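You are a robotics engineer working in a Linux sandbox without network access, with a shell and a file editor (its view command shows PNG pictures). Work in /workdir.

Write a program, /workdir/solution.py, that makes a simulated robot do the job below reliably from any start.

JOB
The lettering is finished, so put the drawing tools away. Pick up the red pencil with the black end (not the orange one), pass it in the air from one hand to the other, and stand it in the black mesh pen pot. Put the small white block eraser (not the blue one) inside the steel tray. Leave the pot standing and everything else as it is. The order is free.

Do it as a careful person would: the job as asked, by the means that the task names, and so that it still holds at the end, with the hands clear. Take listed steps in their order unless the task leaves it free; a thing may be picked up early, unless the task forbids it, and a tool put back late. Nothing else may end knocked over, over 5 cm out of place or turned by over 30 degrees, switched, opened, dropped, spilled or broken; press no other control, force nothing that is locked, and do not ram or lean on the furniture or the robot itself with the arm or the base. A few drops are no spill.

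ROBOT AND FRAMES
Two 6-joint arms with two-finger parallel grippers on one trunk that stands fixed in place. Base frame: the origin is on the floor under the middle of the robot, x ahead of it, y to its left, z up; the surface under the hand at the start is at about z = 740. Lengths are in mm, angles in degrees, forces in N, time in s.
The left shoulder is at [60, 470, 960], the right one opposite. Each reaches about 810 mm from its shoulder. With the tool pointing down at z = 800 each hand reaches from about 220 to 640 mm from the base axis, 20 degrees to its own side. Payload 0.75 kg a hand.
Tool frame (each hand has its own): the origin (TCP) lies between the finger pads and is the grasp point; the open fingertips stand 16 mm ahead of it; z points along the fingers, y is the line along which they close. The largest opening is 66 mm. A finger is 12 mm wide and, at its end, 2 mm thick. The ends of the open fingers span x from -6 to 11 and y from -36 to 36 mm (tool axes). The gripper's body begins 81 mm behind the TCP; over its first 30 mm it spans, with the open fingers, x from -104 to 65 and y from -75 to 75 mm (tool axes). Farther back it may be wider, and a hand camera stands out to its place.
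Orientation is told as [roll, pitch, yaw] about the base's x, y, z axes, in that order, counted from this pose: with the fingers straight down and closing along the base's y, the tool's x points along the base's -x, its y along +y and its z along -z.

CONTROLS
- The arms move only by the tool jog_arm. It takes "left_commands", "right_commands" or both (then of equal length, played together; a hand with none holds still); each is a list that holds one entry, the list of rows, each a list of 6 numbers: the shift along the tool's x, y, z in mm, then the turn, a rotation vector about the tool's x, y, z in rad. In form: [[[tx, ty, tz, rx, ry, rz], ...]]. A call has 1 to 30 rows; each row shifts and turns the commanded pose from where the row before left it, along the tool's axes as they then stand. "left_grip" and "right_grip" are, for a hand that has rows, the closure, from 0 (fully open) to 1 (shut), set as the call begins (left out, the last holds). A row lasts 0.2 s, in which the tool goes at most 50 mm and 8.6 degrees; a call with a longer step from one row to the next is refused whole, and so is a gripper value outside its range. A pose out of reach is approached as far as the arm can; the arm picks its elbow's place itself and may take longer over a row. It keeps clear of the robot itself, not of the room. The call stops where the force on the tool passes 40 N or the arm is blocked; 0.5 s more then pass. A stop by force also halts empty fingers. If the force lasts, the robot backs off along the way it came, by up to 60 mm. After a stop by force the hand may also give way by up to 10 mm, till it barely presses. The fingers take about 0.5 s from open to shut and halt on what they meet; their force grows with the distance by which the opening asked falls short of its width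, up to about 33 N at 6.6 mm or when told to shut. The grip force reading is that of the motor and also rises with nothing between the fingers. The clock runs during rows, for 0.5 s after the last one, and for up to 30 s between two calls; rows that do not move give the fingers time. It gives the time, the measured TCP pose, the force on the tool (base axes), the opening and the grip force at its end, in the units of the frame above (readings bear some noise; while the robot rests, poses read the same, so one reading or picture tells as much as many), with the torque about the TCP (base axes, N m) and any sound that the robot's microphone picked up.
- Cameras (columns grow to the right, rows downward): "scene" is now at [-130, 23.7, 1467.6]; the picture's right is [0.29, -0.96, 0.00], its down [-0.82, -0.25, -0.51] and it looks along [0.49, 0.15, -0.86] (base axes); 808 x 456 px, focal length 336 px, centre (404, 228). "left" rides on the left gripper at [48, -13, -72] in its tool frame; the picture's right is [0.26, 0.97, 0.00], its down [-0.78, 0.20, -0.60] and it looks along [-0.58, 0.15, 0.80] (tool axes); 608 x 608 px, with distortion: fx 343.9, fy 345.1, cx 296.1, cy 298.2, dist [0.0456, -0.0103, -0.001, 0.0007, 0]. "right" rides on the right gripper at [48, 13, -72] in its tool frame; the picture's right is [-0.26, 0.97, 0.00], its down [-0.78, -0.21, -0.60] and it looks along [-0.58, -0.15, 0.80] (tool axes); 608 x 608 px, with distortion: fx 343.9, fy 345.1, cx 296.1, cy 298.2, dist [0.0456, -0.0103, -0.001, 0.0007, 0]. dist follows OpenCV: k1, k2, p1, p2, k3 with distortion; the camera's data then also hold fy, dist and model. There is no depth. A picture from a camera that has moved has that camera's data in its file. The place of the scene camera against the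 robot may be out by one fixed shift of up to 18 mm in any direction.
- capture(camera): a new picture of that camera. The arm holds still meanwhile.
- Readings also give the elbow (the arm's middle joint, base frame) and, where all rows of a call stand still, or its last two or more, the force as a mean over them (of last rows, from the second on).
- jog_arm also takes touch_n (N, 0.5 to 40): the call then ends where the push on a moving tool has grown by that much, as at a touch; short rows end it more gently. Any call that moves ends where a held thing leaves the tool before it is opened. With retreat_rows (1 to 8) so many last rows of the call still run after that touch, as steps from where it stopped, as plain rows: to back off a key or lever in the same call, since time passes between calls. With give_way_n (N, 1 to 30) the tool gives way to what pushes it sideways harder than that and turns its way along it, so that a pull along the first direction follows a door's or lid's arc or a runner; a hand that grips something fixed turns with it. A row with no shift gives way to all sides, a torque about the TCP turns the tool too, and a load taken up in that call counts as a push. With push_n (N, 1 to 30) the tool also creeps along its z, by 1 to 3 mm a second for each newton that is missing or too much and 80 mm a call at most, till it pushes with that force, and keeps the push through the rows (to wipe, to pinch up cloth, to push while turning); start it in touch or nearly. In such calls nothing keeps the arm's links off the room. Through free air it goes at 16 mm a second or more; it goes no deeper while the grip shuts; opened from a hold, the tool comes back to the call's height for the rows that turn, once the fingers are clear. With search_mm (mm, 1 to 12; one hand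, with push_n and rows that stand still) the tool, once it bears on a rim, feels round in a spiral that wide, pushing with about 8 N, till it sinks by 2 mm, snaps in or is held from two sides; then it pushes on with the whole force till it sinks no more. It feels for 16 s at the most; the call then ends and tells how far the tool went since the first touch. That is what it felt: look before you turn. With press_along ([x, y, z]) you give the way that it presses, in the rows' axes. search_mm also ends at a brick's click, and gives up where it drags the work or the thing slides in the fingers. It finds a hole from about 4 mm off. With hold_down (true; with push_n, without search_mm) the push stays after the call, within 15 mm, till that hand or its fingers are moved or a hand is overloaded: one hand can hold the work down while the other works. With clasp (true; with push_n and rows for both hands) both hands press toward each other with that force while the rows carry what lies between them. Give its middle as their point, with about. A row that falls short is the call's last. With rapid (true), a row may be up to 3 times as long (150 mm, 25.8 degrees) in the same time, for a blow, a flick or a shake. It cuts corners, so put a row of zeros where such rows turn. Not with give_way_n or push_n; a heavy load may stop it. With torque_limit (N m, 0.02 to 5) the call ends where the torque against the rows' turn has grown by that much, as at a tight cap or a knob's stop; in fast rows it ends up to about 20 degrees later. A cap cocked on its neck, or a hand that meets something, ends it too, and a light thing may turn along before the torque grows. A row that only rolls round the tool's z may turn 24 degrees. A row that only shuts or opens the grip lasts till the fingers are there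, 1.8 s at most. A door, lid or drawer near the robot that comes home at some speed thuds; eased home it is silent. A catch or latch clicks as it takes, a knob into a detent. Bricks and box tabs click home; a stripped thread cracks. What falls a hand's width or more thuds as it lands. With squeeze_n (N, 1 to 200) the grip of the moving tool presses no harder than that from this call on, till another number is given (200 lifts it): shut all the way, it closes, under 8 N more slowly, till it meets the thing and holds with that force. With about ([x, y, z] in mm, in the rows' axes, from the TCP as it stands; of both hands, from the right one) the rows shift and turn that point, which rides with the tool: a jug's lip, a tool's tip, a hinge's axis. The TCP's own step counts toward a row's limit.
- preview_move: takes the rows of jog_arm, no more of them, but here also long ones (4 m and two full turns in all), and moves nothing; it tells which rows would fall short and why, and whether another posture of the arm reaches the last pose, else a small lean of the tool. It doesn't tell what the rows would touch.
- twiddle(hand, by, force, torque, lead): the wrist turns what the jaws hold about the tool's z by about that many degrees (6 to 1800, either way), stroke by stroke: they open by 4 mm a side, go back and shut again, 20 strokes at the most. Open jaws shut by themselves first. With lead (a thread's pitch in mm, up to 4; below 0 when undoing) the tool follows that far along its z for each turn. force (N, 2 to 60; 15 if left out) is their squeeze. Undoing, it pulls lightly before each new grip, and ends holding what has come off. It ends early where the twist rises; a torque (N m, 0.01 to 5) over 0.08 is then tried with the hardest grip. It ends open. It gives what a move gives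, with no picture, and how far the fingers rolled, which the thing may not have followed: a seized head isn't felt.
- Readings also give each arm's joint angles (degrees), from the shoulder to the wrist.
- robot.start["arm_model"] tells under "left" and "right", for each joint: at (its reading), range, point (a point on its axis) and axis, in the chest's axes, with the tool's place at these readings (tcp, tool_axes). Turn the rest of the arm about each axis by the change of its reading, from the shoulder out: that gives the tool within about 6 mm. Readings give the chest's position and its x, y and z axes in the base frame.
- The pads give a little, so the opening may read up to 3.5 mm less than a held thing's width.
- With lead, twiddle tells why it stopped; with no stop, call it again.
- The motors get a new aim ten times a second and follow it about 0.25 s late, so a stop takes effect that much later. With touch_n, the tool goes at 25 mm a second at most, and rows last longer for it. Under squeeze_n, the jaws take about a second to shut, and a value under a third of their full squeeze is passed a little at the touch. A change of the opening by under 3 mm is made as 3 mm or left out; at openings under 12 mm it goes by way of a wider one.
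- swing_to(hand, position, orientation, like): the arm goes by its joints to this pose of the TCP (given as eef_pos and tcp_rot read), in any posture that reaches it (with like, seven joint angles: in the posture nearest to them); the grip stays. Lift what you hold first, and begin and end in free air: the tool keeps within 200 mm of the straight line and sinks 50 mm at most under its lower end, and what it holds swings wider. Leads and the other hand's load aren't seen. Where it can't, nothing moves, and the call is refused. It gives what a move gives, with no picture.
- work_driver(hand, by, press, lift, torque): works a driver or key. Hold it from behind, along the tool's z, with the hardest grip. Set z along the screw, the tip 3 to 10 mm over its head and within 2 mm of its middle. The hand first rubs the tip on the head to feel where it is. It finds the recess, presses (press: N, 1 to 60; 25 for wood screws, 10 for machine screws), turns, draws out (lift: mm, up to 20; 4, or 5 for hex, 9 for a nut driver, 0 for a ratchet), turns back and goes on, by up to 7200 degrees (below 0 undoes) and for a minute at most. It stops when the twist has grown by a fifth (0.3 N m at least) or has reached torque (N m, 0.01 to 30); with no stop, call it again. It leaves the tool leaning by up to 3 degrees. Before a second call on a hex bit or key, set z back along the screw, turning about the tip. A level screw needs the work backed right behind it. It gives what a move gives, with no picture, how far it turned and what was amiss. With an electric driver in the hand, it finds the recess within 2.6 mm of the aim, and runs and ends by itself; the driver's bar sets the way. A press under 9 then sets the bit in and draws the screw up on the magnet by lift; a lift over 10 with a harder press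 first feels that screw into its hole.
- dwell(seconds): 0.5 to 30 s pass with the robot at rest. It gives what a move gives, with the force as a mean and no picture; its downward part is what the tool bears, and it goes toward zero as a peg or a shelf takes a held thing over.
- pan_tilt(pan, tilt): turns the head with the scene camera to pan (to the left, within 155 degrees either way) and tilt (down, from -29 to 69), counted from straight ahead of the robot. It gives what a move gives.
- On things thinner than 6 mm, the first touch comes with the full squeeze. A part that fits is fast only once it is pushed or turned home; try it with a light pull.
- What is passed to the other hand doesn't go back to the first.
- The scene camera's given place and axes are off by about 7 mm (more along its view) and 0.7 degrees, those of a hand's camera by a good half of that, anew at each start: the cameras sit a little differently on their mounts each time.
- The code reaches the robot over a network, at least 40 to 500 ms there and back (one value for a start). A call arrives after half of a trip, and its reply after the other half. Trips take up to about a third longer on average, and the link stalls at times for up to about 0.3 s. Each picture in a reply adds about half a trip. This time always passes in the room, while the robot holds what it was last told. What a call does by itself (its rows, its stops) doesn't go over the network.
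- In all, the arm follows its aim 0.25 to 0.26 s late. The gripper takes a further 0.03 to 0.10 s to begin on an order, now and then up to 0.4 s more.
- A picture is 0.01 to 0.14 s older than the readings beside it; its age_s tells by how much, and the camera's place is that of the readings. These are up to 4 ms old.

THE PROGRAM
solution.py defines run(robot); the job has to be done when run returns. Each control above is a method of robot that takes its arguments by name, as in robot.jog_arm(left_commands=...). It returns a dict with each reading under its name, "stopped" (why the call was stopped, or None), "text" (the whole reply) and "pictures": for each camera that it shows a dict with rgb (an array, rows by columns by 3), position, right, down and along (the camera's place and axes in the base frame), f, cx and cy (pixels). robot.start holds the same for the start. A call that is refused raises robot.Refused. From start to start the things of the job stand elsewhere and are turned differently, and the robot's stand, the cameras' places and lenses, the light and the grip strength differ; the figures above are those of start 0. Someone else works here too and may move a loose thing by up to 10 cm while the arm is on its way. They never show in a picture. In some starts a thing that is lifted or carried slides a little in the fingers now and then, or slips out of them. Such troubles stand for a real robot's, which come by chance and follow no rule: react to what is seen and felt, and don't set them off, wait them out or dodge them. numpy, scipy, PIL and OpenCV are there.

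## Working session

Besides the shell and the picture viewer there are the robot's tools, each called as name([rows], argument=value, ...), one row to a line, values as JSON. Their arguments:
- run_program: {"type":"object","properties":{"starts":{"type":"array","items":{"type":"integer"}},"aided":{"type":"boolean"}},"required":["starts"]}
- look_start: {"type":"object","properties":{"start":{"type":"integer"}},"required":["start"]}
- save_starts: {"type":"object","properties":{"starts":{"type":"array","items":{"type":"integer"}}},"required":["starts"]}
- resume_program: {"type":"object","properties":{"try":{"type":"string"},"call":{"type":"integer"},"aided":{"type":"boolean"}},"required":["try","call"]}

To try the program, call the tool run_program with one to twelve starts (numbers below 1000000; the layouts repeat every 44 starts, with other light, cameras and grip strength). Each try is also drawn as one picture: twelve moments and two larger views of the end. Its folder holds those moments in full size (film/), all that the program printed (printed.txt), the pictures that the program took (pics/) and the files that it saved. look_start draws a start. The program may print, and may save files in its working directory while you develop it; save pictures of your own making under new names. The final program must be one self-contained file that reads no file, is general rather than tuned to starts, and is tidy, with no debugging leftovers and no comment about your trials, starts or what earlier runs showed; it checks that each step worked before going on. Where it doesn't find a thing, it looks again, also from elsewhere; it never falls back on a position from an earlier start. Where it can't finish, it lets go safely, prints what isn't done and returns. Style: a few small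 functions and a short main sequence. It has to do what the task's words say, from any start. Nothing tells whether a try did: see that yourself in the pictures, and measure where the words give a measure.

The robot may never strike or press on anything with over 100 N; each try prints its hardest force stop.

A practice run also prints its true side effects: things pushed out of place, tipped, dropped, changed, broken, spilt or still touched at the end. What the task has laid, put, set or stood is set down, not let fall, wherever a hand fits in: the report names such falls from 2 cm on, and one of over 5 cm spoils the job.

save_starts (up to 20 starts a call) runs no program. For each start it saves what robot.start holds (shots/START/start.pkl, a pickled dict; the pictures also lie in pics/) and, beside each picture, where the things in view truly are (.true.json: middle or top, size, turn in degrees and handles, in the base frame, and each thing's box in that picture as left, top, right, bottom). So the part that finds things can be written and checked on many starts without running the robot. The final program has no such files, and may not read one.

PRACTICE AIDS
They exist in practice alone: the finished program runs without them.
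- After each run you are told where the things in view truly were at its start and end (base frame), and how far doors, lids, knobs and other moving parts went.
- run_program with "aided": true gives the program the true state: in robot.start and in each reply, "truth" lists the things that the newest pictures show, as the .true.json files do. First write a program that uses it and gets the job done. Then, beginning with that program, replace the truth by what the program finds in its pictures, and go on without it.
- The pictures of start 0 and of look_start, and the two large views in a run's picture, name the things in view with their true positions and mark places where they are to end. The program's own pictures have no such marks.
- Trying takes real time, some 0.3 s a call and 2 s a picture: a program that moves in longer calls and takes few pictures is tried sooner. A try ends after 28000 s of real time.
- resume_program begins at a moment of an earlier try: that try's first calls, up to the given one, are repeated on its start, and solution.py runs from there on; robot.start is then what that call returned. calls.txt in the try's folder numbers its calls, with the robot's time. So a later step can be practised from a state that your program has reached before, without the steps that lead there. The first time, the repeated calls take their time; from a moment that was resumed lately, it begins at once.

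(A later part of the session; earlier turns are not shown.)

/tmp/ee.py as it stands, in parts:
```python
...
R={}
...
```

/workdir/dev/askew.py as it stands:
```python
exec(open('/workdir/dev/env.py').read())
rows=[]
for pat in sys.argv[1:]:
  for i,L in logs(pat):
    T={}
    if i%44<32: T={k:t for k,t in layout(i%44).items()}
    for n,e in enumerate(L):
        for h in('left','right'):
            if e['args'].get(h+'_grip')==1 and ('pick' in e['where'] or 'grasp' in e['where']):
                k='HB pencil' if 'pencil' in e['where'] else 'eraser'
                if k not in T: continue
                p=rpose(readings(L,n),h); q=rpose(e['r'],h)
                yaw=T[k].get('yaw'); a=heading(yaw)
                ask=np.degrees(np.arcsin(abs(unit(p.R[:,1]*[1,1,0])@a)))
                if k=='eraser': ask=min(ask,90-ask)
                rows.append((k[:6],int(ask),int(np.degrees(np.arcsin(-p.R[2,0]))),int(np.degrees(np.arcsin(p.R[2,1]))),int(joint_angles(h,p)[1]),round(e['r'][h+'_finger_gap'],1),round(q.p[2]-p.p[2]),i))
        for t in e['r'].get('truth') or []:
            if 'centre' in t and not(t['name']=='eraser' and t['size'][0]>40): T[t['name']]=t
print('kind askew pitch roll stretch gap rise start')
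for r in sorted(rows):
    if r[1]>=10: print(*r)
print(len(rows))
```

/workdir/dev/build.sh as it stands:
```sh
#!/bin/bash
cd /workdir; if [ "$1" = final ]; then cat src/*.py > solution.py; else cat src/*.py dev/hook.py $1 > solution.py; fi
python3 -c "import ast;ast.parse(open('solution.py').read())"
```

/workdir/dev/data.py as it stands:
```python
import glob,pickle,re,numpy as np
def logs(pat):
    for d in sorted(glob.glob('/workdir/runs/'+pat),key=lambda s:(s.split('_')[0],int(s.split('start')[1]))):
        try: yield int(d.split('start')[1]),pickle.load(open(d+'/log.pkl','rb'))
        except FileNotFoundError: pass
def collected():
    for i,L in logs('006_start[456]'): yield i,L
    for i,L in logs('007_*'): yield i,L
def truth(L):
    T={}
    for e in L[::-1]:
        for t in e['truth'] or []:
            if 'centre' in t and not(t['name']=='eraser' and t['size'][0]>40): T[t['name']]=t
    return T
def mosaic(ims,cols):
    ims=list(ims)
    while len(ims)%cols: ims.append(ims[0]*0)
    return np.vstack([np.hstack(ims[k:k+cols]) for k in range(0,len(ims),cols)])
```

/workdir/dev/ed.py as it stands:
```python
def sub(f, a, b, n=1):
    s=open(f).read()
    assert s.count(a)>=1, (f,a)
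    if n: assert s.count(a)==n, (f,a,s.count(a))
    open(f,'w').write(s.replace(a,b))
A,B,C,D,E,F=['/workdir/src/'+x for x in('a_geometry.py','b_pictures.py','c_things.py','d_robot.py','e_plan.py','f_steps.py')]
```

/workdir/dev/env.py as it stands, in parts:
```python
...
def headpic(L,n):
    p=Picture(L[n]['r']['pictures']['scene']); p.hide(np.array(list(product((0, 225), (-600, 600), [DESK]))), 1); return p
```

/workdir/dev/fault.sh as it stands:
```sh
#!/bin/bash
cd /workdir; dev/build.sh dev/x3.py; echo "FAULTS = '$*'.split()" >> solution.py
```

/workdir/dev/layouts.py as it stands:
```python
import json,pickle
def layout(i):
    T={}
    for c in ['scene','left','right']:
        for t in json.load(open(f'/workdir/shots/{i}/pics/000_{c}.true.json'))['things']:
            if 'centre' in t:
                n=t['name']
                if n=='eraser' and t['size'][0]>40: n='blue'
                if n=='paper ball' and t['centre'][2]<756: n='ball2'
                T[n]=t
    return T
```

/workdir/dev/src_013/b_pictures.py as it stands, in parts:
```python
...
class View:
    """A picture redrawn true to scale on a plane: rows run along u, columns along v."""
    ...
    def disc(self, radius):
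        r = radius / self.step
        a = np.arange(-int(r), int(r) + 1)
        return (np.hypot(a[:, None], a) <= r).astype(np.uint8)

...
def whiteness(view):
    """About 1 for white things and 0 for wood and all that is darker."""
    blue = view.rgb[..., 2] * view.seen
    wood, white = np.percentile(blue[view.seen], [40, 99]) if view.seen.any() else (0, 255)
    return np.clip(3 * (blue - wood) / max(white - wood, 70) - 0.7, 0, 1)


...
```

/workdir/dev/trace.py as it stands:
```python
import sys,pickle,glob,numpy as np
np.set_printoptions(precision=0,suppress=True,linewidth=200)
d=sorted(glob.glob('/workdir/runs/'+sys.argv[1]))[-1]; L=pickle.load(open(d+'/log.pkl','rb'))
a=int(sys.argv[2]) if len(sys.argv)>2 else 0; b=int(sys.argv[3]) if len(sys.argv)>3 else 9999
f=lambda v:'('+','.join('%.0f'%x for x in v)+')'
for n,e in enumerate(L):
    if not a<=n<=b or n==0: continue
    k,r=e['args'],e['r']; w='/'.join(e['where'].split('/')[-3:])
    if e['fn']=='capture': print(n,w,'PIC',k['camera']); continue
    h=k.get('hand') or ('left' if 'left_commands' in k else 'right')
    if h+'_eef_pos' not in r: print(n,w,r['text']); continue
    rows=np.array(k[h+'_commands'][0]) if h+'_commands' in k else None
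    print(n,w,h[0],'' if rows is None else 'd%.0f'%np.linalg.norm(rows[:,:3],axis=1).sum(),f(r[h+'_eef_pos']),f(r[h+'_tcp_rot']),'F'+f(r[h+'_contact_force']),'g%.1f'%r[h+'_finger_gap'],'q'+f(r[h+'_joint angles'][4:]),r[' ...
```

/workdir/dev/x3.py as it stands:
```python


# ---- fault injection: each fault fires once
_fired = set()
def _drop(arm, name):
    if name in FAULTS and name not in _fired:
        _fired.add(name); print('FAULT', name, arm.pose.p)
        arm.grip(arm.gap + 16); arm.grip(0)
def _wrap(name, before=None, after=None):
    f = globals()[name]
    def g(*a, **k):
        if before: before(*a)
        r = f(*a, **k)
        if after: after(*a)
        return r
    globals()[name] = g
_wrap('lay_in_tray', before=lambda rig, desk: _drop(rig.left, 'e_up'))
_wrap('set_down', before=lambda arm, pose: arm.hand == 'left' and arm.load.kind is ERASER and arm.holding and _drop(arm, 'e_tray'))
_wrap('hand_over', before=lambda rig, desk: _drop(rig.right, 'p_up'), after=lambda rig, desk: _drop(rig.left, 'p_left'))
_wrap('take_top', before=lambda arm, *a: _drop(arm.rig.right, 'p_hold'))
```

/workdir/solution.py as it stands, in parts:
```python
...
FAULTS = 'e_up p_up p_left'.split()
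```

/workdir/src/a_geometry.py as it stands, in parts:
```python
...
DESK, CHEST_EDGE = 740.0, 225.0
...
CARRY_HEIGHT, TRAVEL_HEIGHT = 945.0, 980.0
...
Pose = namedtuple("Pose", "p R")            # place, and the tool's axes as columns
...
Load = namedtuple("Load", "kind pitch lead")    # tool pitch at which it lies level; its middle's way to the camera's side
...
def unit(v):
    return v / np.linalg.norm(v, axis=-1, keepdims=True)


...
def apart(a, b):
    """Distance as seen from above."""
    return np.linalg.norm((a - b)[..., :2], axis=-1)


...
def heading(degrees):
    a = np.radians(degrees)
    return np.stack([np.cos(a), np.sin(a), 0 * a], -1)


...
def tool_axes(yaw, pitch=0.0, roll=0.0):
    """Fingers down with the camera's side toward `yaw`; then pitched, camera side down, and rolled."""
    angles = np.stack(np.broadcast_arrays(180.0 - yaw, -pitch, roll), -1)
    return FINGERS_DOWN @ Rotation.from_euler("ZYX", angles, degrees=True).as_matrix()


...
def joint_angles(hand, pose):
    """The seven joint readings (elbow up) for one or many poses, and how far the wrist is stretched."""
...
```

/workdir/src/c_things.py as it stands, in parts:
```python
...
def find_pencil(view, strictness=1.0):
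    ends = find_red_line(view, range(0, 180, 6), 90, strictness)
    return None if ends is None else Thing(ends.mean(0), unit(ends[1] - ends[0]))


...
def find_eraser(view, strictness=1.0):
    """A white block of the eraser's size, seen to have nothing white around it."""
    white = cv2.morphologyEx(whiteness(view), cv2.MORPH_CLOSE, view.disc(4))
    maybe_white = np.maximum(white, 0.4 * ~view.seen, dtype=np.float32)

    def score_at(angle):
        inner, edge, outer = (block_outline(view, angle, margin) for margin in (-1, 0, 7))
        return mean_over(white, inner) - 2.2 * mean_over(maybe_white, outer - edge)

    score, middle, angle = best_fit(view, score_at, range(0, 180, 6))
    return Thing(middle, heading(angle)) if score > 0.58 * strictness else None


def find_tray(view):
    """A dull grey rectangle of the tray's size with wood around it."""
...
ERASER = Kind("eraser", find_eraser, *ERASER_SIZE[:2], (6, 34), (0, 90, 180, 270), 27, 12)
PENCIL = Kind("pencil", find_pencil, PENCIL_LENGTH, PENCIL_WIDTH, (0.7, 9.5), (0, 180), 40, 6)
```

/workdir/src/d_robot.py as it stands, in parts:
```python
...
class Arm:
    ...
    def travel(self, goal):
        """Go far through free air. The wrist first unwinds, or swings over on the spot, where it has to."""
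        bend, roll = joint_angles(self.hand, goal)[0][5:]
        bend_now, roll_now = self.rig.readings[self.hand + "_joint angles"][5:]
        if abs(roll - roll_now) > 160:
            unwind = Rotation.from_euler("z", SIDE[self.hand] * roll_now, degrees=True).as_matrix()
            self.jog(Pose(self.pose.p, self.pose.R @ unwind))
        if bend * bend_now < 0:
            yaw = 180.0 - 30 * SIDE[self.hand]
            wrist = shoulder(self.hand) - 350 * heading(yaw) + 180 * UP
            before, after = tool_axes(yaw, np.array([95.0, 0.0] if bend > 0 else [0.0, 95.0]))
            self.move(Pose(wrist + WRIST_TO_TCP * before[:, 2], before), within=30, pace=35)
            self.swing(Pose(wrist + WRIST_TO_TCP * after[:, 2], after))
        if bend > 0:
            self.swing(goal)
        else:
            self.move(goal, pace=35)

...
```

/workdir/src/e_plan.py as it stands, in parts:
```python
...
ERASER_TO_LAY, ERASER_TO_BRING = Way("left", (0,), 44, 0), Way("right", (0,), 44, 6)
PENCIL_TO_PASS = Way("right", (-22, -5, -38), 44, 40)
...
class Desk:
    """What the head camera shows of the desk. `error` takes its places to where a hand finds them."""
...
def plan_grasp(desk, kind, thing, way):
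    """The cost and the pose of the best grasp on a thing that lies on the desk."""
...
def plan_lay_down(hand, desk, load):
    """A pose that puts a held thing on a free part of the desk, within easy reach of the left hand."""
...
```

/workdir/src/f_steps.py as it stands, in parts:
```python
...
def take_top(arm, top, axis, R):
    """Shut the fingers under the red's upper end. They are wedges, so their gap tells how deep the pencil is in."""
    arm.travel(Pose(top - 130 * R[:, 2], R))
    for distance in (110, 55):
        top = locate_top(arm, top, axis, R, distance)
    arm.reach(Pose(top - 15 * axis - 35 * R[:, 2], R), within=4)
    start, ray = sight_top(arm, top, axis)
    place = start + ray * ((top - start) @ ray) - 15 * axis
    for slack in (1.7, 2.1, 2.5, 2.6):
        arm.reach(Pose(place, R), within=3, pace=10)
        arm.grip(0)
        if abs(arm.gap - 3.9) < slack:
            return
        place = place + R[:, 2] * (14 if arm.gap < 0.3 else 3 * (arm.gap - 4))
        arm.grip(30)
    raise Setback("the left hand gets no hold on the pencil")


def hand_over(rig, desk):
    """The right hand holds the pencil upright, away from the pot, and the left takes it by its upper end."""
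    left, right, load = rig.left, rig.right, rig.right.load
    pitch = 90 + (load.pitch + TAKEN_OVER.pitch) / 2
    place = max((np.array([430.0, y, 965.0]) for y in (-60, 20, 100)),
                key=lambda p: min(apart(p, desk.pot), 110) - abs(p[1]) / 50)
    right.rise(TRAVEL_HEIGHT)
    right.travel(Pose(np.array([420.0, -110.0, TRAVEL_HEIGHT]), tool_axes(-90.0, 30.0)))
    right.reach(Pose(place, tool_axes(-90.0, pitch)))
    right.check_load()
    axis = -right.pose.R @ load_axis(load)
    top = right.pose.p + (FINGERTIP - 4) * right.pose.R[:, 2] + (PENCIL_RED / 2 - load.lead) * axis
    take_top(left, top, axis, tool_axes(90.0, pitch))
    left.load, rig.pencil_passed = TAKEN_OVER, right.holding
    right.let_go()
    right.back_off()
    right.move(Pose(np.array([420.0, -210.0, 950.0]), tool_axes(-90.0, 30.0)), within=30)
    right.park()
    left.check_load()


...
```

```bash
cd /workdir && sed -i 's/abs(roll - roll_now) > 160/abs(roll - roll_now) > 150/' src/d_robot.py && cat > dev/plan_eval.py <<'EOF'
exec(open('/workdir/dev/env.py').read())
import time
D=pickle.load(open('/tmp/erD.pkl','rb')); done=set()
def desc(h,P,th=None):
    q,s=joint_angles(h,P); pitch=np.degrees(np.arcsin(-P.R[2,0]))
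    ask=np.degrees(np.arcsin(abs(unit(P.R[:,1]*[1,1,0])@th.along))) if th else 0
    return '%s(%3.0f,%4.0f) a%2.0f p%3.0f r%3.0f s%3.0f b%2.0f q%4.0f'%(h[0],P.p[0],P.p[1],ask,pitch,np.degrees(np.arcsin(P.R[2,1])),s,q[5],q[6])
for i,n,tag,pic,E,tray in D:
    if tag!='head' or i%44 in done: continue
    done.add(i%44); pic.rgb=pic.rgb.astype(np.float32); d=Desk(pic); t=time.time()
    e,p=find_eraser(d.view,.8),find_pencil(d.view,.8)
    ways=[ERASER_TO_LAY,ERASER_TO_BRING]; r=[plan_grasp(d,ERASER,e,w) for w in ways]; k=int(r[1][0]<r[0][0])
    c,P=plan_grasp(d,PENCIL,p,PENCIL_TO_PASS)
    s='%2d P %4.1f %s | E %4.1f %s'%(i%44,c-40,desc('right',P,p),r[k][0],desc(ways[k].hand,r[k][1],e))
    if k: s+=' > '+desc('right',plan_lay_down('right',d,Load(ERASER,np.degrees(np.arcsin(-r[1][1].R[2,0])),0)))
    print(s)
EOF
python3 dev/plan_eval.py
```

```text
 1 P  0.8 r(605,-258) a10 p 16 r  0 s548 b54 q  58 | E 16.2 r(615, -65) a80 p 36 r -5 s571 b30 q -24 > r(378,  -3) a 0 p 17 r -0 s506 b37 q   0
 2 P  0.6 r(504,-280) a 0 p-16 r  0 s510 b65 q  50 | E 29.8 r(554,-112) a22 p  8 r 12 s563 b53 q  34 > r(379,  -1) a 0 p  8 r  0 s539 b54 q   0
 5 P  4.1 r(643,-261) a12 p 32 r -3 s559 b51 q -83 | E  5.5 l(513, -34) a10 p 36 r  5 s564 b30 q -38
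 6 P  1.4 r(568,-208) a11 p 12 r -3 s549 b58 q -79 | E 10.3 l(487, -25) a76 p 36 r 10 s556 b37 q -82
19 P 13.5 r(608,-112) a14 p 36 r  5 s571 b46 q  78 | E  2.7 l(616,  98) a 0 p 36 r  0 s554 b25 q   9
30 P 14.9 r(524, -41) a23 p 28 r  5 s571 b53 q  79 | E  8.4 r(454,   2) a 7 p 32 r  0 s520 b29 q -50 > r(377, -31) a 0 p 13 r -0 s503 b44 q  40
21 P  1.0 r(563,-120) a 0 p 24 r -0 s546 b43 q  48 | E  1.7 l(570,  65) a 0 p 32 r  0 s548 b30 q  18
27 P 18.4 r(543, -45) a23 p 32 r  5 s571 b49 q  78 | E  6.6 r(499, -95) a 0 p 16 r  0 s545 b55 q  66 > r(408,  27) a 0 p 16 r  0 s552 b48 q   0
 0 P  1.7 r(540,-111) a10 p 24 r -0 s553 b53 q -72 | E  8.1 r(442, -51) a 7 p 28 r  0 s480 b25 q -44 > r(498,  -6) a 0 p 28 r 11 s549 b37 q -24
 3 P  0.0 r(475,-266) a 0 p -0 r  0 s462 b49 q -23 | E  8.1 r(456,-158) a90 p-20 r  0 s500 b56 q  76 > r(375,  30) a 0 p-20 r-11 s555 b56 q -72
 7 P  0.1 r(521,-216) a 0 p -0 r  0 s527 b60 q  48 | E  2.6 l(597,  92) a 7 p 36 r -0 s547 b28 q  39
 8 P  2.6 r(578,-195) a21 p 20 r -3 s550 b55 q -81 | E  1.6 l(552, 118) a 9 p 20 r  6 s546 b46 q -60
 9 P  0.6 r(588,-228) a 0 p 16 r  0 s544 b53 q -58 | E  4.0 l(548,   2) a 7 p 36 r  0 s562 b28 q  16
10 P  3.9 r(617,-261) a21 p 20 r -3 s562 b59 q -82 | E  7.3 r(538, -46) a 0 p 28 r  0 s546 b33 q  -1 > r(376,  86) a 0 p 28 r -5 s547 b34 q  13
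11 P  0.2 r(507,-189) a 0 p -0 r  0 s528 b60 q  59 | E  6.5 r(485, -70) a 0 p 16 r -0 s541 b50 q  48 > r(408,  27) a 0 p 16 r  0 s552 b48 q   0
12 P  0.0 r(533,-209) a 0 p -0 r  0 s540 b62 q   7 | E  8.9 r(559, -68) a90 p 32 r  0 s550 b37 q -51 > r(466,  55) a 0 p 32 r  0 s559 b31 q   0
13 P  2.4 r(570,-146) a11 p 24 r  3 s548 b49 q  71 | E  8.3 l(529, -14) a77 p 32 r 10 s569 b34 q -49
14 P  0.1 r(550,-230) a 0 p -0 r  0 s546 b64 q  44 | E  2.4 l(477,  -9) a10 p 28 r -5 s543 b33 q  33
15 P  0.2 r(499,-233) a 0 p -0 r  0 s499 b55 q  70 | E  5.9 l(509, -43) a10 p 36 r -5 s565 b28 q  13
16 P  0.0 r(558,-227) a 0 p  4 r  0 s541 b58 q -11 | E  8.6 r(485,-125) a 9 p-20 r  6 s556 b70 q  55 > r(375,  30) a 0 p-20 r-11 s555 b56 q -72
17 P  0.2 r(568,-245) a 0 p  4 r  0 s547 b61 q -53 | E  0.4 l(521,  92) a 0 p 16 r -0 s542 b46 q   5
18 P  0.0 r(487,-243) a 0 p -0 r  0 s484 b52 q -27 | E  9.9 r(470,-122) a74 p-28 r  5 s546 b69 q  56 > r(374,  31) a 0 p-28 r-11 s559 b60 q -67
20 P  0.0 r(504,-236) a 0 p -0 r  0 s502 b55 q -21 | E  0.4 l(464,  61) a 0 p 12 r -0 s541 b53 q  41
22 P  0.1 r(542,-194) a 0 p  4 r  0 s544 b60 q  34 | E  1.4 l(473,  17) a 7 p 24 r  0 s550 b46 q -53
32 P 17.9 r(678,-254) a23 p 32 r -5 s572 b45 q -68 | E  0.4 l(416,  26) a 0 p 12 r  0 s544 b56 q  61
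33 P  0.3 r(476,-152) a 0 p -4 r  0 s526 b60 q -78 | E  7.5 r(505, -75) a90 p 16 r  0 s548 b50 q  39 > r(438,  -3) a 0 p 16 r  0 s546 b47 q   0
34 P  0.1 r(549,-220) a 0 p  4 r -0 s539 b59 q -42 | E  9.9 r(561, -46) a 3 p-32 r  5 s558 b35 q 131 > r(376,  29) a 0 p-13 r-12 s552 b54 q -77
35 P  0.5 r(531,-124) a 0 p 16 r -0 s546 b53 q  55 | E  0.7 l(540, 110) a 0 p 20 r -0 s542 b46 q  44
```

```bash
cd /workdir && cat > /tmp/t.py <<'EOF'
exec(open('/workdir/dev/env.py').read())
for x in (430,480,510):
  for y in(-60,20,100):
    s=''
    for pitch in (70,82,100):
        r=joint_angles('right',Pose(np.array([x,y,965.]),tool_axes(-90.,pitch)))
        l=joint_angles('left',Pose(np.array([x,y,1040.]),tool_axes(90.,pitch)))
        s+=' | R %s %.0f L %s %.0f'%(np.round(r[0][4:]).astype(int),r[1],np.round(l[0][4:]).astype(int),l[1])
    print(x,y,s)
print(joint_angles('right',Pose(np.array([480,-110,980.]),tool_axes(-90.,30))))
EOF
python3 /tmp/t.py
```

```text
430 -60  | R [  90   54 -119] 438 L [ 75  45 -90] 525 | R [-76 -62  47] 428 L [-82 -48  69] 509 | R [-60 -79  35] 428 L [-57 -61  48] 500
430 20  | R [  89   47 -111] 483 L [  80   51 -100] 477 | R [-73 -54  52] 473 L [-81 -56  62] 461 | R [-55 -71  38] 473 L [-60 -70  45] 451
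430 100  | R [ 82  41 -98] 537 L [  81   59 -107] 438 | R [-75 -46  61] 526 L [-84 -65  59] 422 | R [-53 -61  42] 526 L [-65 -79  44] 411
480 -60  | R [  84   57 -112] 481 L [ 70  51 -83] 562 | R [-81 -64  54] 472 L [-89 -51  78] 546 | R [-64 -78  42] 472 L [-63 -60  56] 538
480 20  | R [  82   50 -103] 523 L [ 76  55 -95] 517 | R [-79 -56  60] 513 L [-86 -58  69] 502 | R [-60 -69  45] 513 L [-64 -70  52] 493
480 100  | R [ 74  46 -88] 573 L [  77   62 -103] 481 | R [-84 -48  72] 562 L [-87 -67  64] 467 | R [-59 -59  52] 563 L [-68 -78  50] 457
510 -60  | R [  81   59 -108] 507 L [ 66  55 -76] 585 | R [-84 -64  59] 499 L [ 87  53 -96] 570 | R [-66 -77  47] 499 L [-67 -60  63] 562
510 20  | R [ 78  53 -98] 547 L [ 73  58 -91] 542 | R [-83 -57  66] 538 L [-89 -60  74] 527 | R [-63 -68  51] 538 L [-67 -69  57] 518
510 100  | R [ 67  51 -78] 595 L [ 75  64 -99] 508 | R [ 90  50 -99] 585 L [-89 -68  68] 494 | R [-65 -57  61] 585 L [-70 -78  54] 484
(array([ 31.8,  28.8,   0. ,  69.1,  27.4,  67.7, -65.5]), np.float64(530.3827871692577))
```

```bash
cd /workdir && python3 - <<'EOF'
exec(open('/workdir/dev/ed.py').read())
sub(C,'''    """A white block of the eraser's size, seen to have nothing white around it."""
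    white = cv2.morphologyEx(whiteness(view), cv2.MORPH_CLOSE, view.disc(4))
''','''    """A white block of the eraser's size, seen to have nothing white around it but for sheets of paper."""
    white = cv2.morphologyEx(whiteness(view), cv2.MORPH_TOPHAT, view.disc(24))
    white = cv2.morphologyEx(white, cv2.MORPH_CLOSE, view.disc(4))
''')
sub(F,"np.array([430.0, y, 965.0]) for y in (-60, 20, 100)","np.array([460.0, y, 965.0]) for y in (-40, 20, 80)")
sub(F,"np.array([420.0, -110.0, TRAVEL_HEIGHT])","np.array([460.0, -110.0, TRAVEL_HEIGHT])")
EOF
python3 /tmp/ee4.py; dev/build.sh
```

```text
('head', 'false') 40 median 0.35 [(66, 4, 0.56), (47, 4, 0.53), (27, 4, 0.52), (1001, 4, 0.51), (56, 4, 0.49), (59, 4, 0.47)]
('head', 'white') 40 median 0.82 [(60, 4, 0.62), (1001, 4, 0.74), (6, 5, 0.75), (21, 5, 0.75), (58, 5, 0.75), (27, 4, 0.76)]
('look', 'ball') 24 median 0.33 [(58, 38, 0.46), (1002, 183, 0.44), (1000, 234, 0.44), (1000, 288, 0.43), (61, 38, 0.43), (1001, 126, 0.43)]
('look', 'blue') 2 median 0.49 [(1002, 145, 0.5), (1002, 120, 0.49)]
('look', 'ruler') 16 median 0.28 [(61, 6, 0.4), (1002, 195, 0.38), (1002, 191, 0.33), (1001, 184, 0.32), (1002, 199, 0.32), (1003, 165, 0.31)]
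('look', 'white') 40 median 0.83 [(2, 6, 0.43), (57, 7, 0.67), (1001, 6, 0.72), (56, 6, 0.74), (21, 7, 0.75), (1002, 6, 0.77)]
('steer', 'white') 63 median 0.86 [(19, 10, 0.36), (53, 35, 0.37), (53, 59, 0.38), (5, 11, 0.43), (19, 10, 0.49), (6, 13, 0.59)]
```

run_program(starts=[1000,1002,71,74], aided=true)

```text
start 1000: the program ran to its end; ended at 175 s after 111 calls; force stops 1, the hardest at 40 N; side effects: none; picture: runs/018_start1000/film.png
truly, at the start (base frame, mm): HB pencil middle [689.0, -221.0, 744.0], turned -95.0 degrees; pen pot top [454.0, -139.0, 744.0], turned 132.0 degrees; eraser middle [412.0, 29.0, 745.0], turned -3.0 degrees; steel tray top [395.0, 289.0, 744.0], turned -166.0 degrees; sharpener crank middle [373.0, -688.0, 801.0], turned to 0.0 degrees (shut 0.0, open 360.0); shavings drawer middle [415.0, -639.0, 763.0], slid to 0.0 (shut 0.0, open 46.0); glue stick middle [545.0, -735.0, 788.0], turned -135.0 degrees; paper ball middle [312.0, -480.0, 755.0]; steel tray middle [395.0, 289.0, 753.0], turned -166.0 degrees; pot sharpener middle [462.0, 302.0, 760.0], turned -135.0 degrees; sponge middle [339.0, -382.0, 756.0]; marker pen middle [654.0, -654.0, 749.0], turned -130.0 degrees; ruler middle [540.0, 350.0, 764.0], turned -112.0 degrees; pen pot middle [454.0, -139.0, 789.0], turned 132.0 degrees; practice sheet middle [523.0, -423.0, 740.0], its own corners [[545.0, -297.0, 740.0], [396.0, -445.0, 740.0], [501.0, -550.0, 740.0], [649.0, -402.0, 740.0]], 100% lying open
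truly, at the end (base frame, mm): HB pencil middle [430.0, -123.0, 828.0], turned -37.0 degrees; pen pot top [454.0, -139.0, 744.0], turned 132.0 degrees; eraser middle [381.0, 278.0, 749.0], turned -35.0 degrees; steel tray top [395.0, 289.0, 744.0], turned -166.0 degrees; paper ball middle [312.0, -480.0, 755.0]; sponge middle [339.0, -382.0, 756.0]; steel tray middle [395.0, 289.0, 753.0], turned -166.0 degrees; paper ball middle [438.0, -296.0, 757.0]; pot sharpener middle [462.0, 302.0, 760.0], turned -135.0 degrees; sharpener crank middle [373.0, -688.0, 801.0], turned to 0.0 degrees (shut 0.0, open 360.0); shavings drawer middle [415.0, -639.0, 763.0], slid to 0.0 (shut 0.0, open 46.0); practice sheet middle [523.0, -423.0, 740.0], its own corners [[545.0, -297.0, 740.0], [396.0, -445.0, 740.0], [501.0, -550.0, 740.0], [649.0, -402.0, 740.0]], 100% lying open; ruler middle [540.0, 350.0, 764.0], turned -111.0 degrees; pen pot middle [454.0, -139.0, 789.0], turned 132.0 degrees; 2B pencil middle [658.0, -474.0, 744.0], turned -131.0 degrees
truly, parts that move: sharpener crank turns from 0 (shut) to 360 (open) degrees: 0 at the start, 0 to 0 on the way, 0 at the end; shavings drawer slides from 0 (shut) to 46 (open) mm: 0 at the start, 0 to 0 on the way, 0 at the end

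start 1002: the program ran to its end; ended at 248 s after 134 calls; force stops 0; side effects: none; picture: runs/018_start1002/film.png
truly, at the start (base frame, mm): HB pencil middle [559.0, -200.0, 744.0], turned -112.0 degrees; pen pot top [389.0, -96.0, 744.0], turned -131.0 degrees; eraser middle [562.0, -33.0, 745.0], turned 70.0 degrees; steel tray top [395.0, 288.0, 744.0], turned -166.0 degrees; pen pot middle [389.0, -96.0, 789.0], turned -131.0 degrees; steel tray middle [395.0, 288.0, 753.0], turned -166.0 degrees; paper ball middle [438.0, -296.0, 757.0]; pot sharpener middle [462.0, 302.0, 760.0], turned -135.0 degrees; sponge middle [339.0, -382.0, 756.0]; ruler middle [540.0, 350.0, 764.0], turned -112.0 degrees; paper ball middle [312.0, -481.0, 755.0]; practice sheet middle [523.0, -424.0, 740.0], its own corners [[544.0, -297.0, 740.0], [396.0, -445.0, 740.0], [501.0, -550.0, 740.0], [649.0, -402.0, 740.0]], 100% lying open
truly, at the end (base frame, mm): HB pencil middle [360.0, -104.0, 828.0], turned 2.0 degrees; eraser middle [379.0, 270.0, 749.0], turned 140.0 degrees; steel tray top [395.0, 288.0, 744.0], turned -166.0 degrees; sponge middle [339.0, -382.0, 756.0]; paper ball middle [312.0, -481.0, 755.0]; steel tray middle [395.0, 288.0, 753.0], turned -166.0 degrees; paper ball middle [438.0, -296.0, 757.0]; pot sharpener middle [462.0, 302.0, 760.0], turned -135.0 degrees; sharpener crank middle [372.0, -688.0, 801.0], turned to 0.0 degrees (shut 0.0, open 360.0); shavings drawer middle [414.0, -639.0, 763.0], slid to 0.0 (shut 0.0, open 46.0); practice sheet middle [523.0, -424.0, 740.0], its own corners [[544.0, -297.0, 740.0], [396.0, -445.0, 740.0], [501.0, -550.0, 740.0], [649.0, -402.0, 740.0]], 100% lying open; ruler middle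 [540.0, 350.0, 764.0], turned -111.0 degrees; pen pot middle [389.0, -96.0, 789.0], turned -131.0 degrees; 2B pencil middle [657.0, -474.0, 744.0], turned -131.0 degrees
truly, parts that move: sharpener crank turns from 0 (shut) to 360 (open) degrees: 0 at the start, 0 to 0 on the way, 0 at the end; shavings drawer slides from 0 (shut) to 46 (open) mm: 0 at the start, 0 to 0 on the way, 0 at the end

start 71: the program ran to its end; ended at 246 s after 132 calls; force stops 0; side effects: none; picture: runs/018_start71/film.png
truly, at the start (base frame, mm): HB pencil middle [602.0, -100.0, 744.0], turned 150.0 degrees; eraser middle [503.0, -124.0, 745.0], turned 173.0 degrees; steel tray top [360.0, 253.0, 744.0], turned -166.0 degrees; sharpener crank middle [337.0, -724.0, 801.0], turned to 0.0 degrees (shut 0.0, open 360.0); shavings drawer middle [379.0, -675.0, 763.0], slid to 0.0 (shut 0.0, open 46.0); glue stick middle [509.0, -771.0, 788.0], turned -135.0 degrees; steel tray middle [360.0, 253.0, 753.0], turned -166.0 degrees; pot sharpener middle [426.0, 267.0, 760.0], turned -135.0 degrees; pen pot middle [355.0, -137.0, 789.0], turned 55.0 degrees; paper ball middle [276.0, -516.0, 755.0]; ruler middle [505.0, 315.0, 764.0], turned -112.0 degrees; sponge middle [304.0, -417.0, 756.0]; marker pen middle [619.0, -689.0, 749.0], turned -130.0 degrees; practice sheet middle [487.0, -459.0, 740.0], its own corners [[509.0, -332.0, 740.0], [361.0, -481.0, 740.0], [465.0, -585.0, 740.0], [614.0, -437.0, 740.0]], 100% lying open; masking tape middle [686.0, -742.0, 752.0], turned -135.0 degrees
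truly, at the end (base frame, mm): HB pencil middle [347.0, -122.0, 817.0], turned -76.0 degrees; pen pot top [355.0, -137.0, 744.0], turned 55.0 degrees; eraser middle [339.0, 251.0, 749.0], turned 140.0 degrees; steel tray top [359.0, 253.0, 744.0], turned -166.0 degrees; sponge middle [304.0, -417.0, 756.0]; paper ball middle [276.0, -516.0, 755.0]; paper ball middle [403.0, -332.0, 757.0]; steel tray middle [359.0, 253.0, 753.0], turned -166.0 degrees; pot sharpener middle [426.0, 267.0, 760.0], turned -135.0 degrees; practice sheet middle [487.0, -459.0, 740.0], its own corners [[509.0, -332.0, 740.0], [361.0, -481.0, 740.0], [465.0, -585.0, 740.0], [614.0, -437.0, 740.0]], 100% lying open; ruler middle [505.0, 315.0, 764.0], turned -112.0 degrees; shavings drawer middle [379.0, -675.0, 763.0], slid to 0.0 (shut 0.0, open 46.0); sharpener crank middle [337.0, -724.0, 801.0], turned to 0.0 degrees (shut 0.0, open 360.0); pen pot middle [355.0, -137.0, 789.0], turned 55.0 degrees; 2B pencil middle [622.0, -509.0, 744.0], turned -131.0 degrees; 4B pencil middle [649.0, -522.0, 744.0], turned -137.0 degrees
truly, parts that move: sharpener crank turns from 0 (shut) to 360 (open) degrees: 0 at the start, 0 to 0 on the way, 0 at the end; shavings drawer slides from 0 (shut) to 46 (open) mm: 0 at the start, 0 to 0 on the way, 0 at the end

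start 74: the program ran to its end; ended at 237 s after 133 calls; force stops 1, the hardest at 40 N; side effects: none; picture: runs/018_start74/film.png
truly, at the start (base frame, mm): HB pencil middle [565.0, -58.0, 744.0], turned 144.0 degrees; pen pot top [428.0, 84.0, 744.0], turned -148.0 degrees; eraser middle [462.0, 9.0, 745.0], turned -110.0 degrees; steel tray top [360.0, 324.0, 744.0], turned -166.0 degrees; sharpener crank middle [337.0, -653.0, 801.0], turned to 0.0 degrees (shut 0.0, open 360.0); pen pot middle [428.0, 84.0, 789.0], turned -148.0 degrees; shavings drawer middle [379.0, -604.0, 763.0], slid to 0.0 (shut 0.0, open 46.0); steel tray middle [360.0, 324.0, 753.0], turned -166.0 degrees; pot sharpener middle [426.0, 338.0, 760.0], turned -135.0 degrees; glue stick middle [509.0, -700.0, 788.0], turned -135.0 degrees; ruler middle [505.0, 386.0, 764.0], turned -112.0 degrees; paper ball middle [277.0, -445.0, 755.0]; marker pen middle [619.0, -619.0, 749.0], turned -130.0 degrees; practice sheet middle [487.0, -388.0, 740.0], its own corners [[509.0, -262.0, 740.0], [361.0, -410.0, 740.0], [465.0, -515.0, 740.0], [614.0, -366.0, 740.0]], 100% lying open; sponge middle [304.0, -346.0, 756.0]; masking tape middle [686.0, -672.0, 752.0], turned -135.0 degrees
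truly, at the end (base frame, mm): HB pencil middle [421.0, 98.0, 817.0], turned -68.0 degrees; eraser middle [348.0, 315.0, 749.0], turned -28.0 degrees; steel tray top [360.0, 324.0, 744.0], turned -166.0 degrees; paper ball middle [277.0, -445.0, 755.0]; sponge middle [304.0, -346.0, 756.0]; steel tray middle [360.0, 324.0, 753.0], turned -166.0 degrees; pot sharpener middle [426.0, 338.0, 760.0], turned -135.0 degrees; sharpener crank middle [337.0, -653.0, 801.0], turned to 0.0 degrees (shut 0.0, open 360.0); shavings drawer middle [379.0, -604.0, 763.0], slid to 0.0 (shut 0.0, open 46.0); paper ball middle [403.0, -261.0, 757.0]; ruler middle [505.0, 386.0, 764.0], turned -111.0 degrees; practice sheet middle [487.0, -388.0, 740.0], its own corners [[509.0, -262.0, 740.0], [361.0, -410.0, 740.0], [465.0, -515.0, 740.0], [614.0, -366.0, 740.0]], 100% lying open; 2B pencil middle [622.0, -438.0, 744.0], turned -131.0 degrees; pen pot middle [429.0, 83.0, 789.0], turned -148.0 degrees; 4B pencil middle [649.0, -451.0, 744.0], turned -137.0 degrees; colour pencil middle [656.0, -487.0, 744.0], turned -129.0 degrees
truly, parts that move: sharpener crank turns from 0 (shut) to 360 (open) degrees: 0 at the start, 0 to 0 on the way, 0 at the end; shavings drawer slides from 0 (shut) to 46 (open) mm: 0 at the start, 0 to 0 on the way, 0 at the end
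```

```bash
cd /workdir && python3 dev/sum.py '018_*'; python3 dev/askew.py '018_*'; python3 dev/trace.py 018_start1000 44 56 | cut -c1-200;
```

```text
71 19 z758; r17.4; 25 z760; 46 z757; l17.6; 55 z762; 78 z755; 79 HB PENCIL [ 5. 10.  0.]; r6.0; l6.5; l4.5; aim; aim; 122 z880
74 20 z764; r17.4; 27 z763; 48 z757; l17.4; 57 z766; 78 HB PENCIL [ 0. -6.  0.]; 78 STOP stopped in row 1 (right hand): the force on the tool passed its limit at 40 N (the reading; 80 z757; 81 HB PENCIL [10. 21.  0.]; r6.0; l6.0; l3.6; aim; aim; 123 z874
1000 20 z758; l17.9; 29 z766; 50 STOP stopped in row 1 (right hand): the force on the tool passed its limit at 40 N (the reading; 52 z762; 53 HB PENCIL [4. 0. 0.]; r8.2; l6.3; l4.4; aim; aim; 101 z880
1002 19 z761; 20 ERASER [-3. -2.  1.]; r18.2; 26 z762; 47 z758; l17.7; 55 z766; 78 z757; r6.9; l7.6; l6.9; l3.5; aim; 124 z887
kind askew pitch roll stretch gap rise start
HB pen 17 37 -6 584 8.2 0 1000
HB pen 27 28 5 566 6.0 1 74
eraser 11 -15 5 552 17.4 0 74
eraser 11 33 -5 561 18.2 0 1002
11
44 pick_up/steer/look PIC right
45 reach/move/jog r d26 (684,-260,778) (-6,-36,74) F(-33,-6,5) g36.0 q(36,54,-79) 
46 pick_up/steer/look PIC right
47 reach/move/jog r d1 (685,-260,778) (-6,-36,74) F(-21,-3,4) g36.0 q(36,54,-79) 
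48 fetch/pick_up/touch_down r d0 (686,-260,762) (-6,-36,74) F(-30,-6,12) g36.6 q(37,53,-80) 
49 fetch/pick_up/touch_down r d0 (687,-260,762) (-6,-36,74) F(-14,-4,11) g36.6 q(37,53,-80) 
50 fetch/pick_up/grip r d0 (686,-260,761) (-6,-36,74) F(-9,-2,2) g14.6 q(37,53,-80) stopped in row 1 (right hand): the force on the tool passed its limit at 40 N (the readings are from after the stop)
51 fetch/pick_up/touch_down r d0 (690,-260,762) (-7,-37,74) F(-31,-7,12) g18.4 q(38,53,-80) 
52 fetch/pick_up/touch_down r d0 (692,-260,762) (-8,-37,75) F(-21,-4,11) g17.7 q(38,52,-81) 
53 fetch/pick_up/grip r d0 (692,-259,761) (-8,-38,75) F(-10,-3,10) g8.2 q(38,52,-81) 
54 rise/move/jog r d185 (669,-264,904) (-4,-36,73) F(-3,0,-8) g6.1 q(32,65,-71) 
55 rise/move/jog r d41 (675,-264,944) (-8,-37,74) F(-2,-1,-8) g6.1 q(32,66,-69) 
56 rise/move/jog r d38 (666,-265,988) (-9,-38,75) F(33,6,4) g6.1 q(32,68,-68) 
```

```bash
cd /workdir && sed -i 's/- 15 \* axis$/- 15 * axis + 2 * R[:, 2]/' src/f_steps.py && grep -n "15 \* axis" src/f_steps.py && cat > /tmp/t.py <<'EOF'
exec(open('/workdir/dev/env.py').read())
out=[]
for pat in('016_*','017_*','018_*'):
  for i,L in logs(pat):
    for n,e in enumerate(L):
        if e['fn']=='capture' and e['args']['camera']=='scene':
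            f=lambda:find_tray(View(headpic(L,n), np.array([490.0, 0.0, DESK + 22]), (320, 560), 4))
            if 'survey' in e['where']: m=n
            if 'lay_in_tray' in e['where']:
                a=f(); n=m; b=f(); out.append((i,None if a is None else int(apart(a.p,b.p))))
print(out)
EOF
python3 /tmp/t.py; cat >> dev/x3.py <<'EOF'
_rng = np.random.default_rng()
_sight = sightings
def sightings(rig, desk, kind):
    for k, t in enumerate(_sight(rig, desk, kind)):
        if k == 0 and t is not None and 'm_rough' in FAULTS and kind.name not in _fired:
            _fired.add(kind.name); d = 100 * heading(_rng.uniform(0, 360)); print('FAULT rough', d); t = t._replace(p=t.p + d)
        if k == 0 and 'm_blind' in FAULTS and kind.name not in _fired:
            _fired.add(kind.name); t = None
        yield t
def _pot(rig, desk):
    if 'm_pot' in FAULTS and 'm_pot' not in _fired:
        _fired.add('m_pot'); d = 100 * heading(_rng.uniform(-90, 130)); print('FAULT pot', d); desk.pot = desk.pot + d
_wrap('stand_in_pot', before=_pot)
EOF
dev/fault.sh e_tray p_hold m_rough m_pot
```

```text
182:    arm.reach(Pose(top - 15 * axis - 35 * R[:, 2], R), within=4)
184:    place = start + ray * ((top - start) @ ray) - 15 * axis + 2 * R[:, 2]
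[(57, 5), (58, 16), (59, 0), (60, 0), (61, 12), (62, 0), (64, 4), (66, 0), (1000, 0), (1000, 0), (1001, 8), (1001, 0), (1002, 8), (1003, 4), (1003, 5), (71, 4), (74, 0), (1000, 0), (1002, 8)]
```

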